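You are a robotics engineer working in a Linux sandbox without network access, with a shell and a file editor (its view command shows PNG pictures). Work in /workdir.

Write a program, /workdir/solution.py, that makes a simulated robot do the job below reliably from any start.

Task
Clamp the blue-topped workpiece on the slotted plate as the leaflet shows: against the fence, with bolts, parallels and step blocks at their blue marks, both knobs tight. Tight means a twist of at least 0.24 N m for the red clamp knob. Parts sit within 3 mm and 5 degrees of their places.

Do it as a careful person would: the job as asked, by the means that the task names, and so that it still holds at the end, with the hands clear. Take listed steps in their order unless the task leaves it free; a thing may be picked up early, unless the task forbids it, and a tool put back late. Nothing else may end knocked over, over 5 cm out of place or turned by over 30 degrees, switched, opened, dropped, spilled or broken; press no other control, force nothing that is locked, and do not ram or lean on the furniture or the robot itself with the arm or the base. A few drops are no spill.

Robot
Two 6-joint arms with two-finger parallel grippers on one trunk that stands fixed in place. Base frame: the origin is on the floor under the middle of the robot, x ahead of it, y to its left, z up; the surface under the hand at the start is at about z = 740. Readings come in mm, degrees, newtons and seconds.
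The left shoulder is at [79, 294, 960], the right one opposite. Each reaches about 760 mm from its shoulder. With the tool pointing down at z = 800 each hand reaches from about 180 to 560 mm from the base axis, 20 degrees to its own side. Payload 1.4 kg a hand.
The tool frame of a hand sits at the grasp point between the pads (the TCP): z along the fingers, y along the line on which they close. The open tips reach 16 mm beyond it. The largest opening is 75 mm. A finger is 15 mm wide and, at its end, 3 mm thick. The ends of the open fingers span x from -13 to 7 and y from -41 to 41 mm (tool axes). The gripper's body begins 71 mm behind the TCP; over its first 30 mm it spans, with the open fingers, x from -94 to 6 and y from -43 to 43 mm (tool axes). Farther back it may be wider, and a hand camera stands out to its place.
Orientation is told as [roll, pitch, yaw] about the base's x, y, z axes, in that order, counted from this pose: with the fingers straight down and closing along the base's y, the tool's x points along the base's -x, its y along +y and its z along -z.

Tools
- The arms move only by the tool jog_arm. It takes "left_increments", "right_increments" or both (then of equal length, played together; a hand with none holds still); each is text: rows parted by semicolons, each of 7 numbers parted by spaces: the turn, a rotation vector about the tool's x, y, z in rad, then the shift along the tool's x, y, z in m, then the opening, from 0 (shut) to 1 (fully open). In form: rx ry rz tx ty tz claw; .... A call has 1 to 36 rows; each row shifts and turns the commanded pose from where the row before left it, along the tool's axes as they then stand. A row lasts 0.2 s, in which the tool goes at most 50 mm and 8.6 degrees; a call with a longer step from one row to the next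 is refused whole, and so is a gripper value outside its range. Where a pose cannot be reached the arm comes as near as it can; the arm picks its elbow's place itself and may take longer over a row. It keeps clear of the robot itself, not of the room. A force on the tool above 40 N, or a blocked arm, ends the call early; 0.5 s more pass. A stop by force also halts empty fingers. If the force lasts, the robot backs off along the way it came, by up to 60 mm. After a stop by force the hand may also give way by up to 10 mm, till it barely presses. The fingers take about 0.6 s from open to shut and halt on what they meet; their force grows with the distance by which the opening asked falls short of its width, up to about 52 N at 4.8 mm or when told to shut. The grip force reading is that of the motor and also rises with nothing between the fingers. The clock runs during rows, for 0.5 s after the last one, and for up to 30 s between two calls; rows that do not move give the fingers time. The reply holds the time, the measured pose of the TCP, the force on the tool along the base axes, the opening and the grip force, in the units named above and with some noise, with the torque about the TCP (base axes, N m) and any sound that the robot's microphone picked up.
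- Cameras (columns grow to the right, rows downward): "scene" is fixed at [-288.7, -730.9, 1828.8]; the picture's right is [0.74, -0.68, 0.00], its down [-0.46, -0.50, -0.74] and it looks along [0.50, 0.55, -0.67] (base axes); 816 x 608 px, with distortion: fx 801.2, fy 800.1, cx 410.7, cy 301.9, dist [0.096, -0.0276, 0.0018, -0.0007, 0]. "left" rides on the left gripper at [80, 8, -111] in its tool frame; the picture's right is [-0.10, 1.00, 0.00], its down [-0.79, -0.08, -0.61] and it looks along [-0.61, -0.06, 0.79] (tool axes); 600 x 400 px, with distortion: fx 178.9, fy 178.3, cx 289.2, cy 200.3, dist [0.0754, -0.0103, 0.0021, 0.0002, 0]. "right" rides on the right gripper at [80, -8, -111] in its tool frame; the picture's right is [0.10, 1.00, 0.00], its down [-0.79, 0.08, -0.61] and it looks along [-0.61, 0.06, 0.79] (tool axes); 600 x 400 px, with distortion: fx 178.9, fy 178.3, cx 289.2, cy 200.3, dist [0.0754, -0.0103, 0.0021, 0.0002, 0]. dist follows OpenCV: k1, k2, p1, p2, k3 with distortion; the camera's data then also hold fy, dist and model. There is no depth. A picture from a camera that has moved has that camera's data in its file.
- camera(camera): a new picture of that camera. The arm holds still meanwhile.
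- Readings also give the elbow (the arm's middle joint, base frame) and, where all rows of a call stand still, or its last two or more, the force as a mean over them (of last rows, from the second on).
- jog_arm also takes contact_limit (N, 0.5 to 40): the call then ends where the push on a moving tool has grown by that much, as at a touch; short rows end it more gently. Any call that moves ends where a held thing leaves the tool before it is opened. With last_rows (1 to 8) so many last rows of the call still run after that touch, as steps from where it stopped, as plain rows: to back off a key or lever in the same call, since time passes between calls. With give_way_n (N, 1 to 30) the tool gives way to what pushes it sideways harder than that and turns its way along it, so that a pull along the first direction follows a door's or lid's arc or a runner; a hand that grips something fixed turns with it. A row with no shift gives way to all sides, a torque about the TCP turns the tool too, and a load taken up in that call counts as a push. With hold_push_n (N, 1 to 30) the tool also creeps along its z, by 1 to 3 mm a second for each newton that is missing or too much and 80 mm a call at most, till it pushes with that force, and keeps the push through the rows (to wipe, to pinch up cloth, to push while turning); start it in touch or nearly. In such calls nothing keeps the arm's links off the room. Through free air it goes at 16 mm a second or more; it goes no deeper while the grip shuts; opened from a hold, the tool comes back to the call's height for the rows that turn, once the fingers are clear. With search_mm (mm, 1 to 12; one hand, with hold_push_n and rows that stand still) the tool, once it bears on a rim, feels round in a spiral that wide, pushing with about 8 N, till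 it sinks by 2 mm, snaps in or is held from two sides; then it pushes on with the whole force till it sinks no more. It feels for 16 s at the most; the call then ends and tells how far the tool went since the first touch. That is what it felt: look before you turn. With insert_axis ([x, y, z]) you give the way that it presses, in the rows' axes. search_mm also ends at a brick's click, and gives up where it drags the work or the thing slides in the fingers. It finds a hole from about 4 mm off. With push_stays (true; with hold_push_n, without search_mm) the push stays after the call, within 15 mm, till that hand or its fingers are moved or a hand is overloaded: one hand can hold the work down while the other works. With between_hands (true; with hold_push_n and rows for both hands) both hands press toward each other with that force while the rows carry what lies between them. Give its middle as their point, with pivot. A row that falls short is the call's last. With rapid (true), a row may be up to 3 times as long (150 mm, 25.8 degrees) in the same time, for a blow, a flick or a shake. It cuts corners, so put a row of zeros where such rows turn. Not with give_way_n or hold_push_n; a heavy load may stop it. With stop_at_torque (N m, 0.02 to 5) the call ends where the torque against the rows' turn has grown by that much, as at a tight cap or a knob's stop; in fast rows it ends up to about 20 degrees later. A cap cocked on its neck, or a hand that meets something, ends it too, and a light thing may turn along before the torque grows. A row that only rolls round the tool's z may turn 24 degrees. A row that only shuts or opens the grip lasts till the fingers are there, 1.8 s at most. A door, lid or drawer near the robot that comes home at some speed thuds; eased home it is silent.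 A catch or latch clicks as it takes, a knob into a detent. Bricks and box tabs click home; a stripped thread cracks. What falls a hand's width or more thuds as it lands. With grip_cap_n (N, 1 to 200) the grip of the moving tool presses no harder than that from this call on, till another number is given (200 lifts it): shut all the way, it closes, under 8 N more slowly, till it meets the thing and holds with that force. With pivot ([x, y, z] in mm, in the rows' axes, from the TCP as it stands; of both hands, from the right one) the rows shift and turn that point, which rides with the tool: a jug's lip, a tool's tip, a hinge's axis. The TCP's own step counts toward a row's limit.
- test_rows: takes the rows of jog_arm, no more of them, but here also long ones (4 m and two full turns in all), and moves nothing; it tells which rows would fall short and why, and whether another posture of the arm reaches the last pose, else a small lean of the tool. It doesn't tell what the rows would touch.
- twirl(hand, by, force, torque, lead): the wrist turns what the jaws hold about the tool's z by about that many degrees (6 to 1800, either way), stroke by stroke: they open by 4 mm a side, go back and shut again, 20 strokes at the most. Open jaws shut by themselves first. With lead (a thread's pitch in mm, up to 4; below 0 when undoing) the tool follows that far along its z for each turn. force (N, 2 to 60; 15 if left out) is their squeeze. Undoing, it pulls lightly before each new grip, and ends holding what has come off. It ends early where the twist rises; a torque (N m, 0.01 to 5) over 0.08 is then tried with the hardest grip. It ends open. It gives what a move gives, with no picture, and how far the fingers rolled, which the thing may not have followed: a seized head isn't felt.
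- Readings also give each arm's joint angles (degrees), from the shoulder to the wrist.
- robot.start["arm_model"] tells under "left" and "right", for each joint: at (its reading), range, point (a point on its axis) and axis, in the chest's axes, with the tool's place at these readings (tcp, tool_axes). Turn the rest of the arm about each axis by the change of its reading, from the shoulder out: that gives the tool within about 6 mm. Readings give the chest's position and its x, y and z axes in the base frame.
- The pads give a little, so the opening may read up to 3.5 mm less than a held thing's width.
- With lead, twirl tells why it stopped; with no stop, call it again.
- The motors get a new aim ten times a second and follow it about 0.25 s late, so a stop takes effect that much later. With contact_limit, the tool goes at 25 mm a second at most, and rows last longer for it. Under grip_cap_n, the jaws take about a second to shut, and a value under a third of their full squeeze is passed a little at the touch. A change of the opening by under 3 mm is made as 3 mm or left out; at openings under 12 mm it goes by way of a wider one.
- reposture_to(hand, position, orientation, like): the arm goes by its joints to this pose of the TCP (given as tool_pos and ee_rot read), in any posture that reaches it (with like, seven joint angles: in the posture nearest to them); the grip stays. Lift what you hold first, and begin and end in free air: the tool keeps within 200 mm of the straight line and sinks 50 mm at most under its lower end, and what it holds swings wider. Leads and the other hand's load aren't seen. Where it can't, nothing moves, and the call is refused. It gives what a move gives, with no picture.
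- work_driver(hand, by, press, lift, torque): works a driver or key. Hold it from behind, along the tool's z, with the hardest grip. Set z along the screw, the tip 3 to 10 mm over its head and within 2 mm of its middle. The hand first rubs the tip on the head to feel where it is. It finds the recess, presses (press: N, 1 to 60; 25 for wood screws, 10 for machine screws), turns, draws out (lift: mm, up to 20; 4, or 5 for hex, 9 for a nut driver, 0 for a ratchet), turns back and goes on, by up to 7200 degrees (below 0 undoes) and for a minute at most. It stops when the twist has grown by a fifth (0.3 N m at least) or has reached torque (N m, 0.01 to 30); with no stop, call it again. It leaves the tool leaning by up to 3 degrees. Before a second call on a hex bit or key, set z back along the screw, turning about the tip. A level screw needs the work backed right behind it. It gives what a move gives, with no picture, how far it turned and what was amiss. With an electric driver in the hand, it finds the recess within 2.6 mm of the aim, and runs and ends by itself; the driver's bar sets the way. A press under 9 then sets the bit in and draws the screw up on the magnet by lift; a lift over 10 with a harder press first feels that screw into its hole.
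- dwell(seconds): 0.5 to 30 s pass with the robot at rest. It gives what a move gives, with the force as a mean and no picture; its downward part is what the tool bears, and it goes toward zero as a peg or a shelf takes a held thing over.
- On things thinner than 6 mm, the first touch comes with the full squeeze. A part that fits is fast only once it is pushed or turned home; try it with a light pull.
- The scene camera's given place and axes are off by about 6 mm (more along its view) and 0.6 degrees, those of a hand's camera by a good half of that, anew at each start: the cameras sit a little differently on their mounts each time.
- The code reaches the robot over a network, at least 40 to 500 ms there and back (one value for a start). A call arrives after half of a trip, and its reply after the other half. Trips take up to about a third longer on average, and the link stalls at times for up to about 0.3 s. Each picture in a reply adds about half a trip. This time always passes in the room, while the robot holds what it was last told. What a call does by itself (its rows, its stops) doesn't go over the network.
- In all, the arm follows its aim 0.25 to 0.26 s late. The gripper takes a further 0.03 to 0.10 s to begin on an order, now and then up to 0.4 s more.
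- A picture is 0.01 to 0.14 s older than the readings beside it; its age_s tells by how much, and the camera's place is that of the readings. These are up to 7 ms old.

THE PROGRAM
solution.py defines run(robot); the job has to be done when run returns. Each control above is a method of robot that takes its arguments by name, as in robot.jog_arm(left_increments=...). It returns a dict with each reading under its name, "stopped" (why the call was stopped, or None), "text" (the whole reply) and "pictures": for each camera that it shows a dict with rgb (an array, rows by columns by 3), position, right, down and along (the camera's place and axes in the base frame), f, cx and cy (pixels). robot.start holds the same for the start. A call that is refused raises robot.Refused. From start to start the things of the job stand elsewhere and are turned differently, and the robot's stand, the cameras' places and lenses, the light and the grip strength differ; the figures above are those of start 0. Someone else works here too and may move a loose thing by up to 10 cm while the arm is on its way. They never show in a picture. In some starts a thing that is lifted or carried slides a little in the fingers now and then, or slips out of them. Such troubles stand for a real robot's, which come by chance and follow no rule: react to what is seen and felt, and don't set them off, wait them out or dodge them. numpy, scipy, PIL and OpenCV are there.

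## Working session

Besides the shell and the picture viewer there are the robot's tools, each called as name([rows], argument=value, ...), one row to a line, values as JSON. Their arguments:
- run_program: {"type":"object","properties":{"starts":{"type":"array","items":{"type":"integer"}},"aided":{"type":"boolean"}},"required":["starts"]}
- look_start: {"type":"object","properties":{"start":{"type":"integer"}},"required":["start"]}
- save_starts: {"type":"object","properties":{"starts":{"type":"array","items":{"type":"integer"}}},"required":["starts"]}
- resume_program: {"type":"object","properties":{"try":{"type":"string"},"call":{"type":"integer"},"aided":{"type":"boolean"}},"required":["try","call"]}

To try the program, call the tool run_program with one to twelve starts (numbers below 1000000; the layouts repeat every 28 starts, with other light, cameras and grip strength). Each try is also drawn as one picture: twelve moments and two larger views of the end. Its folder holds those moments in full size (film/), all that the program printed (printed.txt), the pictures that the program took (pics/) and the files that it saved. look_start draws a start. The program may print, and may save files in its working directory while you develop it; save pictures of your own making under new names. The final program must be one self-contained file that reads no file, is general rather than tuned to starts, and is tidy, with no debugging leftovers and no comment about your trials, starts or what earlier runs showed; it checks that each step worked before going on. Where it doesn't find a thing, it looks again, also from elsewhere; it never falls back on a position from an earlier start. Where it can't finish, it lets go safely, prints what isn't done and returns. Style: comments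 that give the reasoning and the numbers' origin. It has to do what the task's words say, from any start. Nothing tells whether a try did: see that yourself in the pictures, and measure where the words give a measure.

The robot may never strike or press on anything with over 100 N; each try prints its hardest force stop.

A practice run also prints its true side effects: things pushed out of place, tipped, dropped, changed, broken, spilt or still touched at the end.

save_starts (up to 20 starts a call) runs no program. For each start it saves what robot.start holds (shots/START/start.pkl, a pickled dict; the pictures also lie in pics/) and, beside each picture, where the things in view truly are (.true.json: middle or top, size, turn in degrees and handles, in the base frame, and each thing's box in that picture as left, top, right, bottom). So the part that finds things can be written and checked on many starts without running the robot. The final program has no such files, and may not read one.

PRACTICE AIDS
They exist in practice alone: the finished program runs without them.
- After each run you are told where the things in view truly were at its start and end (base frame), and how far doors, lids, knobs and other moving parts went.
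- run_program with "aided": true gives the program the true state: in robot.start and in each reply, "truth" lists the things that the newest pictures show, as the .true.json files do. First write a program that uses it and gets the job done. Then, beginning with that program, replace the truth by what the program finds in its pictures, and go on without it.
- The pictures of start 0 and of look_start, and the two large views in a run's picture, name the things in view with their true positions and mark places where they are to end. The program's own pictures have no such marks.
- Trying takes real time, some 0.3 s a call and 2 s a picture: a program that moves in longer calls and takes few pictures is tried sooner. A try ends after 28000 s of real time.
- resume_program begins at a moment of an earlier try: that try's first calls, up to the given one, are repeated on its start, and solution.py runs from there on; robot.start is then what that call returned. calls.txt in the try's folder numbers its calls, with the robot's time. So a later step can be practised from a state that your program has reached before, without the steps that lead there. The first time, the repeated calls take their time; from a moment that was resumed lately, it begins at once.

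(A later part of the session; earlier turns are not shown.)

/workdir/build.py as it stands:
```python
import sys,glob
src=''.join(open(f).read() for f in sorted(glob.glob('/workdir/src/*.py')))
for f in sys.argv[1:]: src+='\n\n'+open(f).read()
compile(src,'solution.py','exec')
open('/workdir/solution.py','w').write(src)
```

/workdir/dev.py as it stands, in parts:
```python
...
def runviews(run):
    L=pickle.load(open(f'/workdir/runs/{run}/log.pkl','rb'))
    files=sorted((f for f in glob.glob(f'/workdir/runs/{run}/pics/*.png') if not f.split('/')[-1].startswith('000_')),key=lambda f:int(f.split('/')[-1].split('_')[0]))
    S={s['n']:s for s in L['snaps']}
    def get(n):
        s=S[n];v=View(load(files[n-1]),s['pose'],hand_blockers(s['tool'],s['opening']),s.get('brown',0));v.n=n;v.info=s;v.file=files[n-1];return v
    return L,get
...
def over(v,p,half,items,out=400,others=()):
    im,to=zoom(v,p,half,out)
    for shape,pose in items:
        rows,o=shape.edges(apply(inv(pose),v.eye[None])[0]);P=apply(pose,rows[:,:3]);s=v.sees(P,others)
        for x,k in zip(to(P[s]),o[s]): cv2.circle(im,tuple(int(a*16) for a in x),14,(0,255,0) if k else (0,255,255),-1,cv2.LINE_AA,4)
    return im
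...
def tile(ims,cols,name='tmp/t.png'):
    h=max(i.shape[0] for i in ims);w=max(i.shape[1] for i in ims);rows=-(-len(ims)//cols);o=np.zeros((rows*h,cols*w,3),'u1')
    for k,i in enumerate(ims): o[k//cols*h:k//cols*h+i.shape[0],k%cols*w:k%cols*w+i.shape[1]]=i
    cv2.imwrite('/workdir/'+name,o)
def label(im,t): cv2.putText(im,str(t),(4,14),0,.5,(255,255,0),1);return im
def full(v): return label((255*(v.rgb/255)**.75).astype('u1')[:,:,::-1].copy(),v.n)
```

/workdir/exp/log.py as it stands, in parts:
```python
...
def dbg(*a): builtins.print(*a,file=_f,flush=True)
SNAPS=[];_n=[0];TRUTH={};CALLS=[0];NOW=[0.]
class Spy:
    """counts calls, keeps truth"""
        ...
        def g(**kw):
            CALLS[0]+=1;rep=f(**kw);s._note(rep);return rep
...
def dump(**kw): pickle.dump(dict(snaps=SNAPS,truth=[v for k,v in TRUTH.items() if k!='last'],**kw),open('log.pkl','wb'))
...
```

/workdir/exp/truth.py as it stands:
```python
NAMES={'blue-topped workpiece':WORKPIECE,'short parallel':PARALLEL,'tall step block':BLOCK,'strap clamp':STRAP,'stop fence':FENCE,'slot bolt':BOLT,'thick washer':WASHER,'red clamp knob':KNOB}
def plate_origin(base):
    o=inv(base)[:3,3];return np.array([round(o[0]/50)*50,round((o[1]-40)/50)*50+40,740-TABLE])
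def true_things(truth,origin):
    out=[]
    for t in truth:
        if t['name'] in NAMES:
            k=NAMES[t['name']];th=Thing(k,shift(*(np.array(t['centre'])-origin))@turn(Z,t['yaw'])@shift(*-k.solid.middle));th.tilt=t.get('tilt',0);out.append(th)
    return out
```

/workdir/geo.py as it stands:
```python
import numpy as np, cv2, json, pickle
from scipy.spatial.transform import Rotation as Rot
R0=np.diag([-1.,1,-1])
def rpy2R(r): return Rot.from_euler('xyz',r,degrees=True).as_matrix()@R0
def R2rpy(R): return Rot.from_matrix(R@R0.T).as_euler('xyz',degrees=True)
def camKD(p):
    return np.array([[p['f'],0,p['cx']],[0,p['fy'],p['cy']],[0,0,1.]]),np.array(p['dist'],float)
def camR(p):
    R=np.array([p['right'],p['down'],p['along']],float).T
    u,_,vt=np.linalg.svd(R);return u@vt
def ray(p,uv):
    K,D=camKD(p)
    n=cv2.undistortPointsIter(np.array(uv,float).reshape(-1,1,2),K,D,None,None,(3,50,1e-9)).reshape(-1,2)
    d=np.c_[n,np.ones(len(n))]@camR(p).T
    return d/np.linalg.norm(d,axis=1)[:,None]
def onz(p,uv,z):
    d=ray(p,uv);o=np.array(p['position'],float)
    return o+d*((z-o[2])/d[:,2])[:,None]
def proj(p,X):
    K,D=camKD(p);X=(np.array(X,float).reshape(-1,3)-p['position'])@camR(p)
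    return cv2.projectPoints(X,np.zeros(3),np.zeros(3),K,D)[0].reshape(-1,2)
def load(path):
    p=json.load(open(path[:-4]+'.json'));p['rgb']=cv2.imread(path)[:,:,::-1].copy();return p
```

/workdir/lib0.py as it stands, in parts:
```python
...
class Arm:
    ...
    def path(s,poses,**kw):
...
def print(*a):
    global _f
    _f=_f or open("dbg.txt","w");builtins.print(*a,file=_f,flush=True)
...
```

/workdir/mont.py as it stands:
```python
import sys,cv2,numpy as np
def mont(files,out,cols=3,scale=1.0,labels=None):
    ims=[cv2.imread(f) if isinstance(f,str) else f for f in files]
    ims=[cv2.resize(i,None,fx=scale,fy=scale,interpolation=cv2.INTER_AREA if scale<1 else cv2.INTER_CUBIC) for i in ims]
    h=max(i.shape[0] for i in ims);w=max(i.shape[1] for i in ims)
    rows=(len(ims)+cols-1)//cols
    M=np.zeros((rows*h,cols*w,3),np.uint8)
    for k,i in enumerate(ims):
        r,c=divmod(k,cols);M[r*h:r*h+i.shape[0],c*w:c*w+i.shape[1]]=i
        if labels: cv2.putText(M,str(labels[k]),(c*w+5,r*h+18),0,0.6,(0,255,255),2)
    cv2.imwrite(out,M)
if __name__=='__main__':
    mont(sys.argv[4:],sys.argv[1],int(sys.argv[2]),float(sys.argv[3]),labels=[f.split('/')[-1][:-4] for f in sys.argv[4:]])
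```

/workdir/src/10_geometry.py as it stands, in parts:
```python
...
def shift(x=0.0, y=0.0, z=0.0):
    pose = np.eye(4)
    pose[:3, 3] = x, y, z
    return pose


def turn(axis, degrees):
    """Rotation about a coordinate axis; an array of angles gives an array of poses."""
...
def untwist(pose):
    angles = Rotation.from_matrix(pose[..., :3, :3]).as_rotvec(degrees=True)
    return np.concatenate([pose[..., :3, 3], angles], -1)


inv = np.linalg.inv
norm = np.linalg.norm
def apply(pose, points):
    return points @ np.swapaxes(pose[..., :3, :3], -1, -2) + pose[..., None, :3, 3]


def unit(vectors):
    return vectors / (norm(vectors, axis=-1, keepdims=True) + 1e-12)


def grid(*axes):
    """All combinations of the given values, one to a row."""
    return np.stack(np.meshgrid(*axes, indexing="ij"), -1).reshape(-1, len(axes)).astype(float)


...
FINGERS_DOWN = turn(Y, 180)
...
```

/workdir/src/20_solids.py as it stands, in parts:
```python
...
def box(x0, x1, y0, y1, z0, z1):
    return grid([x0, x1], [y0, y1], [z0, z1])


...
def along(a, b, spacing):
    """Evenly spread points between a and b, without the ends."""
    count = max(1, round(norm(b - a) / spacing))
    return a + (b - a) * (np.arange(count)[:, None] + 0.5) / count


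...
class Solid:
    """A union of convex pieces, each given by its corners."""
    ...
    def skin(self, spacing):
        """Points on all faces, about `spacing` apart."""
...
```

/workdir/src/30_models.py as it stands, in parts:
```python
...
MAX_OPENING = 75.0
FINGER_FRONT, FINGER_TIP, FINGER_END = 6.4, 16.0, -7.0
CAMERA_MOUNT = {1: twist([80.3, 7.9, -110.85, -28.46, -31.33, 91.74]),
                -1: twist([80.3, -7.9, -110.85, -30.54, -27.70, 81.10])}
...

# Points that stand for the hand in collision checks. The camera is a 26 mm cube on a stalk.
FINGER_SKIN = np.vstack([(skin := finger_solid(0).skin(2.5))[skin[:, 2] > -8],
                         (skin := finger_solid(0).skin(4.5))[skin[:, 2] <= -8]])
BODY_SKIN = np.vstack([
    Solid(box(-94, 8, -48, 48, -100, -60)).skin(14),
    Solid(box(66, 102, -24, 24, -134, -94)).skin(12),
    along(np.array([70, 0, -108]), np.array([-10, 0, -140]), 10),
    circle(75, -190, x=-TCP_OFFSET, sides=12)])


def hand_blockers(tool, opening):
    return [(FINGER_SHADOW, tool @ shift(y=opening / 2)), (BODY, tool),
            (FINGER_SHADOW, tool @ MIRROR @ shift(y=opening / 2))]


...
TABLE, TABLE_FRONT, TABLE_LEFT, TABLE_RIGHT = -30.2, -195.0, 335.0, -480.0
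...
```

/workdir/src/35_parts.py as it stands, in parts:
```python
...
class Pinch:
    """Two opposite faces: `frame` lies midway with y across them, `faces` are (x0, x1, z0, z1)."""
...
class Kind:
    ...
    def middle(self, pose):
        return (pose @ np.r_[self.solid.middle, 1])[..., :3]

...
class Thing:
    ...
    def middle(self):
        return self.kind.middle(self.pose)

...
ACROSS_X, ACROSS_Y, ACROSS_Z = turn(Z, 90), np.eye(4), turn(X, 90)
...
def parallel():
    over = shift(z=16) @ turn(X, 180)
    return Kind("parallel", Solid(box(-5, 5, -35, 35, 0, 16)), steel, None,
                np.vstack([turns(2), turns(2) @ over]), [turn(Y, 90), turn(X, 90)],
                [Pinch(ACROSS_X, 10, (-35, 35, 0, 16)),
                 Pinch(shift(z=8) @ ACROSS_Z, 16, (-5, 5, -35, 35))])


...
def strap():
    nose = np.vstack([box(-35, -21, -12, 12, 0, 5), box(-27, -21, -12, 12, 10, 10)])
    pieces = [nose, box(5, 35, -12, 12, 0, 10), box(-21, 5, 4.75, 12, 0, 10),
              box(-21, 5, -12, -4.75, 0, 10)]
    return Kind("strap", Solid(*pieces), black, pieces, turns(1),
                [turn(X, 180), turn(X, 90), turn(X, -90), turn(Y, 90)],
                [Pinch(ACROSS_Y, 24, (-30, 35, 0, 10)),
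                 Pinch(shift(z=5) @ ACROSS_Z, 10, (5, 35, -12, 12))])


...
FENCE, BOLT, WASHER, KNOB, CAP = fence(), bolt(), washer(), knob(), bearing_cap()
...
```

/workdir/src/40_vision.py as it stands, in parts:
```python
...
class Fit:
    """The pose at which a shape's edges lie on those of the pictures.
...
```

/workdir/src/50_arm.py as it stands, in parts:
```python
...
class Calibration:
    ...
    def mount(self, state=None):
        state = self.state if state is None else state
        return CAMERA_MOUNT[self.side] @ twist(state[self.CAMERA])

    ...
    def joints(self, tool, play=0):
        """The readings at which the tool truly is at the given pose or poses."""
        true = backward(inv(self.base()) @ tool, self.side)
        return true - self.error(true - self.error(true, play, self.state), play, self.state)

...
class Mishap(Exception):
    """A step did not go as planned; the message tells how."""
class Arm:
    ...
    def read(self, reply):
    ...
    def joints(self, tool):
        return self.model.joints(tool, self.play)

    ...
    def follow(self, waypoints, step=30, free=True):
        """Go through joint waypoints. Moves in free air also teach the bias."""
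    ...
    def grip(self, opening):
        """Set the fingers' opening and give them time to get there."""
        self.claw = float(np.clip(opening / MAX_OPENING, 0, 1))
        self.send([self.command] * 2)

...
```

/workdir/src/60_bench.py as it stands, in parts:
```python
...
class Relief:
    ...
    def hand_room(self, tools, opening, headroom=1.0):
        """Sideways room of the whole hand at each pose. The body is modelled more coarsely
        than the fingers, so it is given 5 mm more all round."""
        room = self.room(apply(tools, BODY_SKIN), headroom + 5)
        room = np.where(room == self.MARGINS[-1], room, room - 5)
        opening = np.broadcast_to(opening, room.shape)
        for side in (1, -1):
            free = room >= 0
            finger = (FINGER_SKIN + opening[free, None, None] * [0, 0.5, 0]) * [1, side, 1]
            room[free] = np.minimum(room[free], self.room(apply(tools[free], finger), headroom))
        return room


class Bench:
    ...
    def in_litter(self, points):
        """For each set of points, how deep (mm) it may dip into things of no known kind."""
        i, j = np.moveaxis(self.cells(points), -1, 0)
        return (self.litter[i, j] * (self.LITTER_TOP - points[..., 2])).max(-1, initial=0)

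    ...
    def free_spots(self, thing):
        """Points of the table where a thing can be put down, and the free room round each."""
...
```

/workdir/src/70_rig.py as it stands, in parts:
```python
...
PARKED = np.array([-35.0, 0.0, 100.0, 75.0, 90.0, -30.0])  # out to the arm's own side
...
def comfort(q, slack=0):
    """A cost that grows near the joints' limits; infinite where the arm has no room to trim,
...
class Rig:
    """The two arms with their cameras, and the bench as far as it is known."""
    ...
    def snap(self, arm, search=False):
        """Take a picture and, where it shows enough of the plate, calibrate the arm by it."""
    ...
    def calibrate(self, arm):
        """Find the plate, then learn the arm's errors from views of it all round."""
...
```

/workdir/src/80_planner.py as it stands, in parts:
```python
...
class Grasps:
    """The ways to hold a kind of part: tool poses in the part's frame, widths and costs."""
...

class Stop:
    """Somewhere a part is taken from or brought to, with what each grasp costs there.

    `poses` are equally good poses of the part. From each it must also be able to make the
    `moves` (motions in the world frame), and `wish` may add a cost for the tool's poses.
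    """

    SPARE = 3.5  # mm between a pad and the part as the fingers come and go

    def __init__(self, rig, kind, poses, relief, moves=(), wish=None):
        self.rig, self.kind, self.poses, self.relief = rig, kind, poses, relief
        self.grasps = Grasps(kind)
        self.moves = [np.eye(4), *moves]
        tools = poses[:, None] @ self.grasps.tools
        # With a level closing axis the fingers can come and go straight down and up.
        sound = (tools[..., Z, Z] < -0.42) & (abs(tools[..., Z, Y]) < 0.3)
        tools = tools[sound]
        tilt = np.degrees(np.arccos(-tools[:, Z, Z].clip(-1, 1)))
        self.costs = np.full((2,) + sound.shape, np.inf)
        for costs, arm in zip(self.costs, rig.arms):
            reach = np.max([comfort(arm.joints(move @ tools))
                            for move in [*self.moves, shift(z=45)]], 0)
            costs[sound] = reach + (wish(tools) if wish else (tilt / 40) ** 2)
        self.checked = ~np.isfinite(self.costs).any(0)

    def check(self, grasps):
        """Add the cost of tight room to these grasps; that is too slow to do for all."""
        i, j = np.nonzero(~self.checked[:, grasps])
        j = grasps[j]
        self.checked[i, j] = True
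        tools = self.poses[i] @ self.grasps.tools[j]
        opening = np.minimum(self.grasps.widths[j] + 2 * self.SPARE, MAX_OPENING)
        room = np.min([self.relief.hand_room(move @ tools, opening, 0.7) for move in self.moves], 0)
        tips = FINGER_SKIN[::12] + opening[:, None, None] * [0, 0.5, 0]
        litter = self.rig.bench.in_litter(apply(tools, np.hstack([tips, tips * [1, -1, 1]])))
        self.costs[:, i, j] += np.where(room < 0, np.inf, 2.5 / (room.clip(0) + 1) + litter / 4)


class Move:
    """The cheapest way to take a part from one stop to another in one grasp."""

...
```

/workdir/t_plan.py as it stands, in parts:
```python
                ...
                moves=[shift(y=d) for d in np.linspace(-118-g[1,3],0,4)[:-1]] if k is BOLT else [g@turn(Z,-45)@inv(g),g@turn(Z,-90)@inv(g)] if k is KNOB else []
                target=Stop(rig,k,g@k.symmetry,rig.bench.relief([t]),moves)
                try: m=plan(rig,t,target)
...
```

```bash
cd /workdir && cat > exp/e6.py <<'E'
def run(robot):
    rig=Rig(Spy(robot));L,R=rig.arms
    try:
        for a in rig.arms: rig.calibrate(a)
        R.follow([PARKED],34)
        base=L.model.base()
        for k,(head,tilt) in enumerate(((0,0),(0,50),(-90,0),(-60,40))):
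            tl=shift(-20,70,150)@turn(Z,head)@FINGERS_DOWN@turn(Y,-tilt)
            L.follow([L.joints(tl)],34);rig.snap(L);L.grip(40)
            cam=apply(L.tool,np.array([[50,0,-110.]]))[0]
            for dx in (-60,60):
                # right camera looks sideways at the left hand
                best=None
                for h in range(-120,121,10):
                    for t in range(0,91,10):
                        tr=turn(Z,h)@FINGERS_DOWN@turn(Y,-t);c=tr@R.model.mount()
                        eye=cam+[dx,-230,0];tr[:3,3]=eye-c[:3,3];q=R.joints(tr)
                        if np.isfinite(comfort(q)) and tr[2,3]>60:
                            ray=c[:3,:3].T@unit(cam-eye)
                            cost=abs(ray[0])+abs(ray[1]+.35)*2-(tr[1,3]<cam[1]-150)*.5+(ray[2]<0)*9
                            if best is None or cost<best[0]: best=(cost,q)
                R.follow([best[1]],34);v=rig.snap(R);SNAPS[-1]['other']=L.tool
            R.follow([PARKED],34)
    except Exception: dbg(traceback.format_exc())
    finally: dump()
E
python build.py exp/log.py exp/truth.py exp/e6.py
```

```text
(no output)
```

run_program(starts=[7], aided=true)

```text
start 7: the program ran to its end; ended at 96 s after 58 calls; force stops 0; side effects: none; picture: runs/018_start7/film.png
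truly, at the start (base frame, mm): stop fence middle [455.0, -243.0, 767.0], turned 92.0 degrees; blue-topped workpiece middle [246.0, 243.0, 750.0], turned 174.0 degrees; slot bolt middle [510.0, -238.0, 787.0], turned -90.0 degrees; short parallel middle [317.0, 170.0, 748.0], turned -45.0 degrees; tall step block middle [584.0, 229.0, 762.0], turned -43.0 degrees; strap clamp middle [341.0, 316.0, 745.0], turned 37.0 degrees; thick washer middle [360.0, -238.0, 759.0], turned -90.0 degrees; slot bolt middle [510.0, -306.0, 787.0], turned -90.0 degrees; short parallel middle [350.0, 257.0, 748.0], turned -91.0 degrees; tall step block middle [579.0, 296.0, 762.0], turned 6.0 degrees; strap clamp middle [500.0, 218.0, 745.0], turned 113.0 degrees; thick washer middle [360.0, -306.0, 759.0], turned -90.0 degrees; red clamp knob middle [254.0, -113.0, 750.0], turned 171.0 degrees; red clamp knob middle [268.0, -348.0, 750.0], turned 118.0 degrees; clamping kit board middle [400.0, -272.0, 752.0], turned -90.0 degrees; bearing cap middle [330.0, -405.0, 746.0], turned 0.0 degrees
truly, at the end (base frame, mm): stop fence middle [455.0, -243.0, 767.0], turned 92.0 degrees; blue-topped workpiece middle [246.0, 243.0, 750.0], turned 174.0 degrees; slot bolt middle [510.0, -238.0, 787.0], turned -90.0 degrees; short parallel middle [317.0, 170.0, 748.0], turned -45.0 degrees; tall step block middle [584.0, 229.0, 762.0], turned -43.0 degrees; strap clamp middle [341.0, 316.0, 745.0], turned 37.0 degrees; thick washer middle [360.0, -238.0, 759.0], turned -90.0 degrees; slot bolt middle [510.0, -306.0, 787.0], turned -90.0 degrees; short parallel middle [350.0, 257.0, 748.0], turned -91.0 degrees; tall step block middle [579.0, 296.0, 762.0], turned 6.0 degrees; strap clamp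 middle [500.0, 218.0, 745.0], turned 113.0 degrees; thick washer middle [360.0, -306.0, 759.0], turned -90.0 degrees; red clamp knob middle [254.0, -113.0, 750.0], turned 171.0 degrees; red clamp knob middle [268.0, -348.0, 750.0], turned 118.0 degrees; milling setup leaflet middle [685.0, -38.0, 873.0], turned -91.0 degrees; clamping kit board middle [400.0, -272.0, 752.0], turned -90.0 degrees
```

```bash
cd /workdir && export OMP_NUM_THREADS=1 && cat > tmp/v.py <<'E'
import sys;sys.path.insert(0,'/workdir')
from dev import *
L,get=runviews('018_start7')
ims=[]
CAM=Solid(box(66,102,-24,24,-134,-94));B=Solid(box(-94,8,-48,48,-100,-60))
for s in L['snaps']:
    if 'other' in s:
        v=get(s['n']);T=s['other'];p=apply(T,np.array([[20,0,-90.]]))[0]
        ims.append(label(over(v,p,140,[(CAM,T),(B,T)],480),s['n']))
tile(ims,4)
E
python tmp/v.py
```

```text
(no output)
```

View /workdir/tmp/t.png

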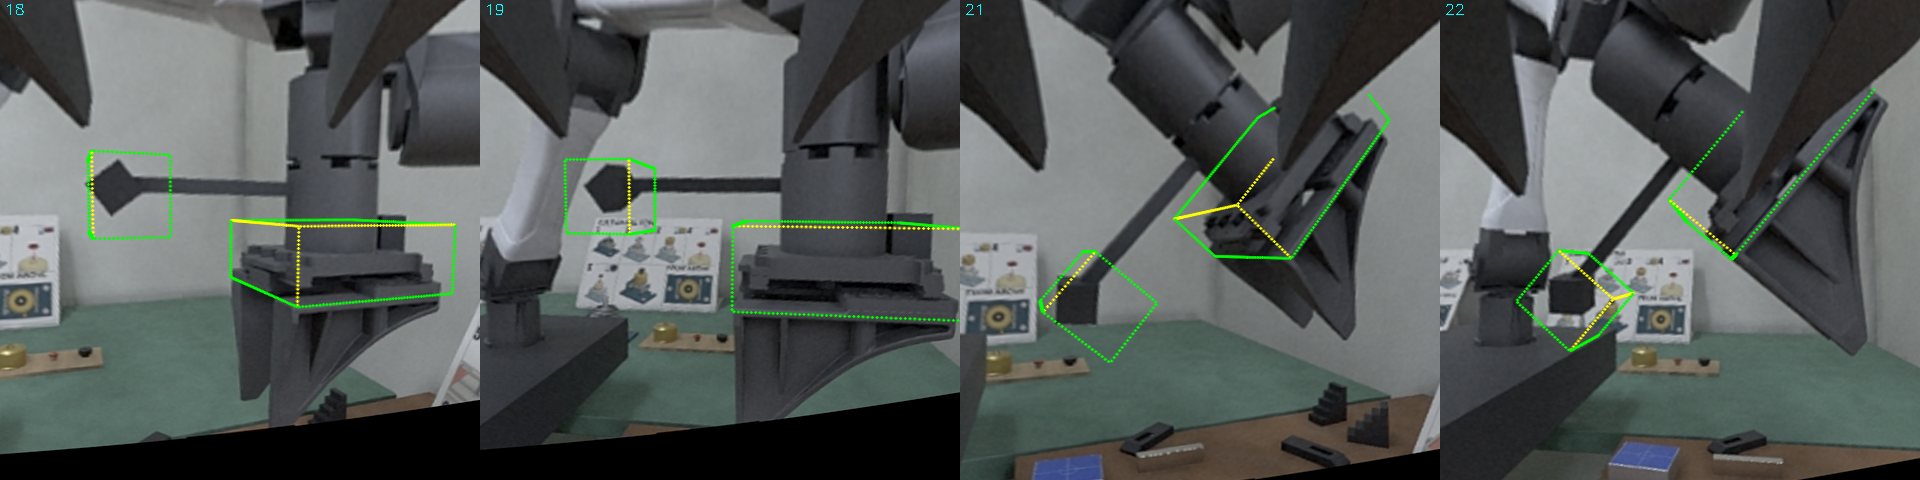

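```bash
cd /workdir && export OMP_NUM_THREADS=1 && cat > tmp/v.py <<'E'
import sys;sys.path.insert(0,'/workdir')
from dev import *
L,get=runviews('018_start7')
ims=[];V=[]
for s in L['snaps']:
    if 'other' in s:
        v=get(s['n']);v.pose=inv(s['other']@CAMERA_MOUNT[1])@v.pose;v.blockers=[];V.append(v)
for w,h,d in ((10,10,20),(11,11,22),(12,12,24),(10,10,24),(12,10,20),(12,12,20),(15,10,20),(11,11,20)):
    C=Solid(box(-w,w,-h,h,-d,0));f=Fit(V,C,shift(z=-1),np.diag([3,3,3,1,1,1.]));print(w,h,d,f.support,untwist(f.pose))
C=Solid(box(-11,11,-11,11,-22,0));f=Fit(V,C,shift(z=-1),np.diag([3,3,3,1,1,1.]))
for v in V: ims.append(label(over(v,np.zeros(3),40,[(C,f.pose)],400),v.n))
for v in V[:4]:
    v.pose=CAMERA_MOUNT[1]@v.pose
    ims.append(label(over(v,np.array([-20,0,-90.]),90,[(Solid(box(-94,6,-43,43,-92,-71)),np.eye(4))],400),v.n))
tile(ims,4)
E
python tmp/v.py
```

```text
10 10 20 0.47898354003845844 [ 1.52 -1.43 -3.58 -0.07  0.43  0.14]
11 11 22 0.5486496314879026 [ 4.01 -1.38 -1.93  0.07 -0.06  0.71]
12 12 24 0.41780976381266616 [ 5.92 -0.84  0.12 -0.18 -0.34 -0.11]
10 10 24 0.3808031174995639 [ 1.15 -1.31  0.08 -0.2  -0.11  0.31]
12 10 20 0.5311951513456826 [ 2.72 -0.99 -3.64 -0.01  0.72  1.14]
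12 12 20 0.42389125512708836 [ 5.46 -0.72 -3.75 -0.44  0.02 -0.15]
15 10 20 0.521637399844051 [ 5.19 -1.07 -3.66 -0.05  0.85  0.46]
11 11 20 0.5532155150406717 [ 3.81 -1.22 -3.72 -0.2   0.29  0.57]
```

View /workdir/tmp/t.png

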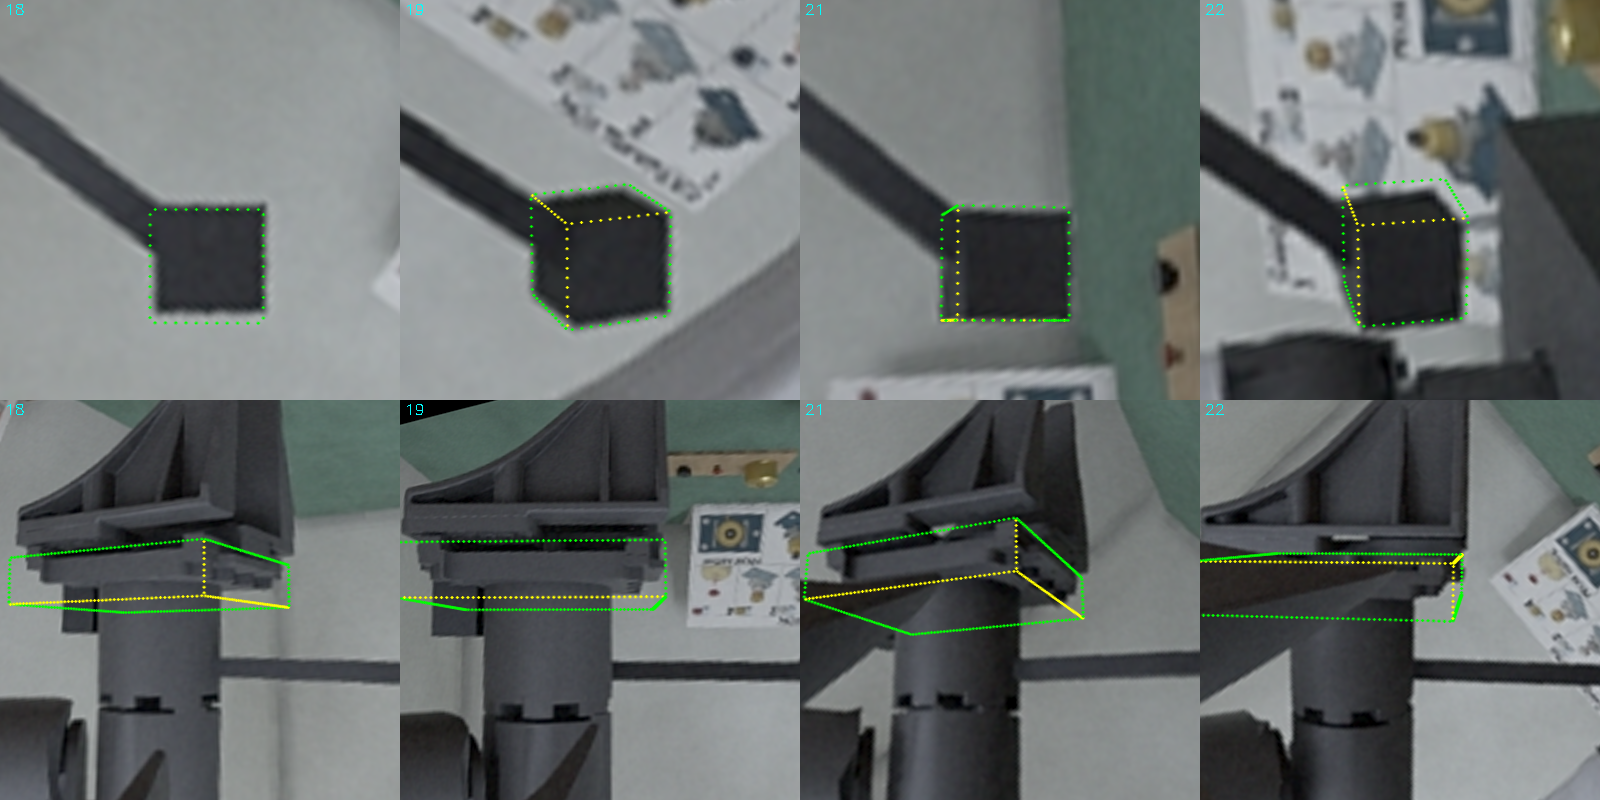

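```bash
cd /workdir && export OMP_NUM_THREADS=1 && python - <<'E'
import re
def sub(f,a,b):
    s=open(f).read();assert a in s,(f,a);open(f,'w').write(s.replace(a,b))
sub('src/30_models.py','''The camera is a 26 mm cube on a stalk.''','''The camera is a 22 mm cube on a stalk.''')
sub('src/30_models.py','''    Solid(box(-94, 8, -48, 48, -100, -60)).skin(14),
    Solid(box(66, 102, -24, 24, -134, -94)).skin(12),
    along(np.array([70, 0, -108]), np.array([-10, 0, -140]), 10),
''','''    Solid(box(-94, 6, -44, 44, -92, -64)).skin(12),
    *[apply(mount, grid([-11, 0, 11], [-11, 0, 11], [-24, -13, -2])) for mount in CAMERA_MOUNT.values()],
    along(np.array([80, 0, -116]), np.array([-14, 0, -116]), 10),
''')
sub('src/60_bench.py','''so it is given 5 mm more all round."""
        room = self.room(apply(tools, BODY_SKIN), headroom + 5)
        room = np.where(room == self.MARGINS[-1], room, room - 5)''','''so it is given 3 mm more below and 5 mm more all round."""
        room = self.room(apply(tools, BODY_SKIN), headroom + 3)
        room = np.where(room == self.MARGINS[-1], room, room - 5)''')
sub('src/35_parts.py','''                [Pinch(ACROSS_X, 10, (-35, 35, 0, 16)),
''','''                [Pinch(ACROSS_X, 10, (-35, 35, 0, 16)), Pinch(ACROSS_Y, 70, (-5, 5, 0, 16)),
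''')
sub('src/35_parts.py','''                [Pinch(ACROSS_Y, 24, (-30, 35, 0, 10)),
''','''                [Pinch(ACROSS_Y, 24, (-30, 35, 0, 10)), Pinch(ACROSS_X, 70, (-12, 12, 0, 5)),
''')
E
(python t_plan.py 3 9 12 16 > tmp/a.txt 2>&1 &) ; python t_plan.py 19 23 25 26 6 24; sleep 1; cat tmp/a.txt
```

```text
19 8s bolt r1.7[w8 22>22] | bolt r1.7[w8 22>22] | fenc FAIL | para l3.1[w10 22>22] | para l4.3[w10 15>15] | work l2.5[w50 7>7] | step l4.9[w25 45>45] | step FAIL | stra l2.5[w24 23>23] | stra l2.0[w24 7>7] | wash r3.3[w22 0>0] | wash r3.7[w22 15>15] | knob r1.7[w30 7>7] | knob r1.9[w30 15>15]
23 6s bolt r1.8[w8 15>15] | bolt r1.7[w8 22>22] | fenc r1.9[w14 15>15] | para l3.5[w10 30>30] | para r3.2[w10 22>22] | work r2.7[w50 0>0] | step r4.5[w25 45>45] | step l5.3[w27 45>45] | stra l4.2[w24 45>45] | stra l2.0[w24 15>15] r1.7[w24 0>0] | wash r3.2[w22 0>0] | wash r3.3[w22 0>0] | knob r4.1[w30 52>38] r4.2[w30 30>60] | knob r1.4[w30 7>7]
25 8s bolt r2.9[w8 38>38] | bolt r3.7[w8 38>38] | fenc FAIL | para r3.0[w10 22>22] | para l3.3[w10 22>22] | work l4.3[w60 30>30] | step r6.4[w27 52>52] | step l3.0[w25 38>38] r2.4[w25 23>23] | stra l4.3[w24 45>45] | stra l1.6[w24 0>0] r2.4[w24 23>23] | wash r3.6[w22 0>0] | wash r4.0[w22 22>22] | knob r1.6[w30 15>15] | knob r2.0[w30 22>22]
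26 7s bolt r1.4[w8 7>7] | bolt r1.3[w8 7>7] | fenc r1.7[w56 7>7] | para r4.6[w10 22>22] | para l3.2[w10 22>22] | work l2.2[w50 0>0] | step l1.5[w25 8>8] | step l2.4[w27 0>0] | stra l1.9[w24 8>8] | stra l1.7[w24 0>0] | wash r3.1[w22 0>0] | wash r3.3[w22 0>0] | knob r5.2[w30 38>52] r4.5[w30 30>60] | knob r2.1[w30 22>22] r1.5[w30 7>7]
6 6s bolt r1.9[w8 22>22] | bolt r1.9[w8 22>22] | fenc r2.3[w56 15>15] | para l3.4[w10 30>30] | para l3.2[w10 22>22] | work r3.7[w50 23>23] | step l3.0[w25 30>30] r1.4[w25 0>0] | step l5.6[w27 52>52] | stra l5.6[w24 45>45] | stra l6.3[w70 45>45] l2.8[w24 22>22] | wash r3.5[w22 0>0] | wash r3.9[w22 22>22] | knob r1.6[w30 15>15] | knob r2.1[w30 22>22]
24 7s bolt r1.5[w8 7>7] | bolt r1.4[w8 7>7] | fenc r1.9[w14 7>7] | para l3.3[w10 22>22] | para l3.1[w10 22>22] | work l2.3[w50 7>7] | step l1.7[w25 15>15] | step l3.1[w25 30>30] l1.5[w25 0>0] | stra l2.0[w24 15>15] | stra l1.6[w24 0>0] | wash r3.2[w22 0>0] | wash r3.4[w22 0>0] | knob r4.5[w30 38>52] r4.5[w30 30>60] | knob r1.8[w30 15>15]
3 11s bolt r1.5[w8 15>15] | bolt r1.4[w8 7>7] | fenc r1.9[w14 15>15] | para r3.0[w10 22>22] | para l3.2[w10 22>22] | work l2.5[w50 0>0] | step l2.6[w25 15>15] | step l3.7[w25 30>30] l1.2[w25 0>0] | stra l2.1[w24 15>15] | stra l2.3[w24 15>15] l1.5[w24 0>0] | wash r3.2[w22 0>0] | wash r3.4[w22 0>0] | knob r4.6[w30 38>52] r4.2[w30 30>60] | knob r2.0[w30 15>15]
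9 6s bolt r2.5[w8 30>30] | bolt r2.1[w8 30>30] | fenc r5.1[w14 39>38] | para r3.1[w10 22>22] | para l3.1[w10 22>22] | work l2.8[w50 22>22] | step l2.6[w25 30>30] r1.9[w25 15>15] | step FAIL | stra l3.2[w24 23>23] | stra l2.5[w24 22>22] | wash r4.2[w22 22>22] | wash r5.5[w22 38>38] | knob r2.0[w30 22>22] | knob l2.4[w30 30>30]
12 9s bolt r1.8[w8 22>22] | bolt r1.8[w8 22>22] | fenc r4.4[w56 52>38] r2.3[w14 22>22] | para r3.1[w10 22>22] | para l3.6[w10 30>30] | work l4.1[w60 30>30] | step r5.2[w18 38>38] r1.4[w25 0>0] | step l3.4[w25 38>38] | stra l1.5[w24 0>0] r1.8[w24 7>7] | stra l4.0[w70 23>23] l2.7[w24 22>22] | wash r3.5[w22 0>0] | knob r1.6[w30 15>15] | knob r1.9[w30 22>22]
16 7s bolt r2.0[w8 22>22] | bolt r1.8[w8 22>22] | fenc r3.0[w56 23>23] | para r3.1[w10 22>22] | para l3.1[w10 22>22] | work l3.6[w50 22>22] | step l3.6[w25 38>38] r1.6[w25 0>0] | step l5.6[w27 52>52] | stra l4.0[w24 38>38] | stra l4.0[w70 23>23] l2.3[w24 22>22] | wash r3.7[w22 15>15] | wash r4.6[w22 30>30] | knob r1.7[w30 15>15] | knob r2.5[w30 19>30]
```

```bash
cd /workdir && export OMP_NUM_THREADS=1 && python - <<'E'
s=open('src/80_planner.py').read()
i=s.index('class Stop:')
s=s[:i]+'''class Stop:
    """Somewhere a part is taken from or brought to, with what each grasp costs there.

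    `poses` are equally good poses of the part. From each it must also be able to make the
    `moves` (motions in the world frame). Tilting the fingers by `tilt` degrees costs one unit.
    """

    SPARE = 3.5  # mm between a pad and the part as the fingers come and go

    def __init__(self, rig, kind, poses, relief, moves=(), tilt=40, toll=0):
        self.rig, self.poses, self.relief = rig, poses, relief
        self.grasps = Grasps(kind)
        self.moves = [np.eye(4), *moves]
        tools = poses[:, None] @ self.grasps.tools
        # With a level closing axis the fingers can come and go straight down and up.
        sound = (tools[..., Z, Z] < -0.36) & (abs(tools[..., Z, Y]) < 0.3)
        sound[sound] = (tools[sound][:, Z] @ HAND_OUTLINE.T).min(1) > TABLE
        tools = tools[sound]
        lean = np.degrees(np.arccos(-tools[:, Z, Z].clip(-1, 1)))
        self.costs = np.full((2,) + sound.shape, np.inf)
        for costs, arm in zip(self.costs, rig.arms):
            reach = comfort(arm.joints(np.array([*self.moves, shift(z=35)])[:, None] @ tools))
            costs[sound] = reach.max(0) + (lean / tilt) ** 2 + toll
        self.checked = ~np.isfinite(self.costs).any(0)

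    def check(self, grasps):
        """Add the cost of tight room to these grasps; that is too slow to do for all."""
        i, j = np.nonzero(~self.checked[:, grasps])
        j = grasps[j]
        self.checked[i, j] = True
        tools = self.poses[i] @ self.grasps.tools[j]
        opening = np.minimum(self.grasps.widths[j] + 2 * self.SPARE, MAX_OPENING)
        room = np.min([self.relief.hand_room(move @ tools, opening, 0.7) for move in self.moves], 0)
        tips = FINGER_SKIN[::12] + opening[:, None, None] * [0, 0.5, 0]
        litter = self.rig.bench.in_litter(apply(tools, np.hstack([tips, tips * [1, -1, 1]])))
        self.costs[:, i, j] += np.where(room < 0, np.inf, 2.5 / (room.clip(0) + 1) + litter / 4)

    def pose_for(self, arm, grasp):
        return self.poses[self.costs[arm, :, grasp].argmin()]


class Move:
    """The first move on the cheapest way from `origin` to `target`, by way of other stops if
    that pays. Room is checked only along the way that looks best, until that way stands."""

    def __init__(self, origin, target, others=()):
        stops, grasps = [target, *others, origin], origin.grasps
        unchecked = True
        while unchecked:
            unchecked = False
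            visit = np.array([stop.costs.min(1).ravel() for stop in stops])
            # The cost from each stop to the target; four moves bring any part upright and there.
            onward = np.r_[0, np.full(len(others) + 1, np.inf)]
            for _ in range(4):
                arrive = (visit + onward[:, None])[:-1]
                leave = visit + np.tile(grasps.costs, 2) + arrive.min(0)
                onward[1:] = leave[1:].min(1)
            self.cost, here = onward[-1], len(stops) - 1
            if np.isinf(self.cost):
                return
            while here:
                best = np.argsort(leave[here])[:120]
                there, (arm, grasp) = arrive[:, best[0]].argmin(), divmod(best[0], len(grasps.costs))
                if stops[here] is origin:
                    self.arm, self.target = origin.rig.arms[arm], stops[there]
                    self.width, self.hold = grasps.widths[grasp], inv(grasps.tools[grasp])
                    self.start, self.end = origin.pose_for(arm, grasp), self.target.pose_for(arm, grasp)
                for stop in (stops[here], stops[there]):
                    if not stop.checked[:, grasp].all():
                        unchecked = True
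                        stop.check(np.unique(best[np.isfinite(leave[here, best])] % len(grasps.costs)))
                here = there


def table_stops(rig, thing, relief):
    """Stops on free spots of the table: where both arms reach best, and near the thing."""
    kind, (spots, room) = thing.kind, rig.bench.free_spots(thing)
    far = np.max([norm((spots - arm.shoulder)[:, :2], axis=1) for arm in rig.arms], 0)
    chosen, stops = [], []
    for distance in (far, far, far, norm(spots - thing.middle, axis=1)):
        cost = distance / 60 - np.minimum(room, 70) / 15
        cost += sum(10 * (norm(spots - spot, axis=1) < 70) for spot in chosen)
        chosen.append(spots[cost.argmin()])
    # An upright part is left so; any other may have to be turned over step by step.
    upright = (thing.pose @ kind.symmetry)[:, Z, Z].max() > 0.9
    for rest in kind.rests[:1 if upright else None]:
        alike = ((rest @ kind.symmetry @ inv(rest))[:, Z, Z] > 0.99).sum()
        stops += [Stop(rig, kind, shift(*spot) @ turn(Z, heading) @ rest @ kind.symmetry, relief,
                       toll=kind.middle(rest)[Z] / 40)
                  for spot in chosen for heading in np.arange(0, 360 / alike, 30)]
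    return stops


def plan(rig, thing, target):
    """The next move of a thing towards the target: straight there, or to a spot on the table."""
    kind, relief = thing.kind, target.relief
    origin = Stop(rig, kind, thing.pose @ kind.symmetry, relief)
    move = Move(origin, target)
    if move.cost < 6:
        return move
    others = table_stops(rig, thing, relief)
    move = Move(origin, target, others)
    # At the very edge of reach it is taken askew, and swings into line as the fingers close.
    for skew in (12, 24, 36):
        if np.isfinite(move.cost):
            break
        turned = shift(*thing.middle) @ turn(Z, [skew, -skew]) @ shift(*-thing.middle) @ thing.pose
        origin = Stop(rig, kind, (turned[:, None] @ kind.symmetry).reshape(-1, 4, 4), relief)
        move = Move(origin, target, others)
    if np.isinf(move.cost):
        raise Mishap(f"no grasp brings a {kind.name} any nearer to its place")
    return move
'''
open('src/80_planner.py','w').write(s)
def sub(f,a,b):
    s=open(f).read();assert a in s,(f,a);open(f,'w').write(s.replace(a,b))
sub('src/30_models.py','''

def hand_blockers''','''# The few that come nearest to the table as the hand tilts, each with its headroom.
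HAND_OUTLINE = np.array([(FINGER_FRONT, 0, FINGER_TIP + 0.5, 1), (FINGER_END, 0, FINGER_TIP + 0.5, 1),
                         (106, 0, -120, 1), (-96, 0, -62, 1)])


def hand_blockers''')
sub('t_plan.py',"target=Stop(rig,k,g@k.symmetry,rig.bench.relief([t]),moves)","target=Stop(rig,k,g@k.symmetry,rig.bench.relief([t]),moves,15 if k is KNOB else 40)")
E
(python t_plan.py 3 9 12 16 > tmp/a.txt 2>&1 &) ; python t_plan.py 19 23 25 26 ; sleep 4; cat tmp/a.txt
```

```text
19 12s bolt r1.7[w8 22>22] | bolt r1.7[w8 15>15] | fenc r9.2[w56 0>0] r7.2[w56 38>52] r1.9[w14 15>15] | para l3.1[w10 22>22] | para l4.3[w10 15>15] | work l2.4[w50 8>8] | step l4.9[w25 45>45] | step l7.4[w18 60>60] | stra l2.4[w24 23>23] | stra l1.9[w24 0>0] | wash r3.3[w22 0>0] | wash r3.6[w22 15>15] | knob r1.8[w30 7>7] | knob r2.6[w30 15>15]
23 6s bolt r1.7[w8 15>15] | bolt r1.7[w8 15>15] | fenc r1.8[w14 15>15] | para l3.4[w10 30>30] | para r3.2[w10 22>22] | work r2.6[w50 0>0] | step r4.5[w25 45>45] | step l5.3[w27 45>45] | stra l4.2[w24 45>45] | stra l3.8[w24 15>15] r1.6[w24 0>0] | wash r3.1[w22 0>0] | wash r3.3[w22 0>0] | knob l9.9[w30 53>38] l5.3[w30 15>21] r3.1[w30 54>0] | knob r1.6[w30 0>0]
25 10s bolt r2.9[w8 38>38] | bolt r3.6[w8 38>38] | fenc r12.5[w56 40>30] l7.7[w56 52>38] r2.2[w56 15>15] | para r3.0[w10 22>22] | para l3.3[w10 22>22] | work l4.3[w60 30>30] | step r6.3[w27 52>52] | step l6.3[w25 30>30] r2.2[w25 23>23] | stra l4.3[w24 45>45] | stra l4.1[w24 0>0] r2.3[w24 23>23] | wash r3.5[w22 0>0] | wash r4.0[w22 22>22] | knob r1.8[w30 7>7] | knob r3.9[w30 22>22]
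26 8s bolt r1.3[w8 7>7] | bolt r1.3[w8 0>0] | fenc r1.6[w56 7>7] | para r4.6[w10 22>22] | para l3.2[w10 22>22] | work l2.1[w50 0>0] | step l1.4[w25 8>8] | step l2.4[w27 0>0] | stra l1.8[w24 0>0] | stra l1.7[w24 0>0] | wash r3.1[w22 0>0] | wash r3.2[w22 0>0] | knob r11.7[w30 38>52] r6.1[w30 15>21] l3.7[w30 54>0] | knob r4.2[w30 22>22] r1.6[w30 0>0]
3 11s bolt r1.5[w8 15>15] | bolt r1.4[w8 7>7] | fenc r1.9[w14 15>15] | para r3.0[w10 22>22] | para l3.2[w10 22>22] | work l2.4[w50 0>0] | step l2.5[w25 15>15] | step l6.0[w25 23>23] l1.2[w25 0>0] | stra l2.1[w24 15>15] | stra l3.9[w24 15>15] l1.4[w24 0>0] | wash r3.2[w22 0>0] | wash r3.3[w22 0>0] | knob r11.3[w30 38>52] l5.5[w30 22>13] l3.3[w30 39>15] | knob r2.1[w30 7>7]
9 4s bolt r2.5[w8 30>30] | bolt r2.1[w8 30>30] | fenc r4.6[w14 39>38] | para r3.1[w10 22>22] | para l3.1[w10 22>22] | work l2.8[w50 22>22] | step l5.6[w25 30>30] r1.8[w25 15>15] | step l7.3[w18 60>60] | stra l3.1[w24 23>23] | stra l2.5[w24 22>22] | wash r4.0[w22 22>22] | wash r5.3[w22 38>38] | knob r4.0[w30 22>22] | knob l4.3[w30 22>22]
12 7s bolt r1.8[w8 22>22] | bolt r1.8[w8 22>22] | fenc r7.6[w56 52>38] r2.2[w56 15>15] | para r3.1[w10 22>22] | para l3.5[w10 30>30] | work l4.1[w60 30>30] | step r7.7[w18 38>38] r1.4[w25 0>0] | step l3.4[w25 38>38] | stra l3.4[w24 0>0] r1.7[w24 0>0] | stra l6.8[w70 23>23] l2.5[w24 22>22] | wash r3.4[w22 0>0] | knob r1.9[w30 7>7] | knob r3.9[w30 22>22]
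16 4s bolt r2.0[w8 22>22] | bolt r1.7[w8 22>22] | fenc r2.8[w56 23>23] | para r3.1[w10 22>22] | para l3.1[w10 22>22] | work l3.3[w50 22>22] | step l6.2[w25 38>38] r1.5[w25 0>0] | step l5.5[w27 52>52] | stra l4.0[w24 38>38] | stra l6.5[w70 23>23] l2.3[w24 22>22] | wash r3.6[w22 15>15] | wash r4.5[w22 30>30] | knob r2.5[w30 15>15] | knob r6.0[w30 19>30]
```

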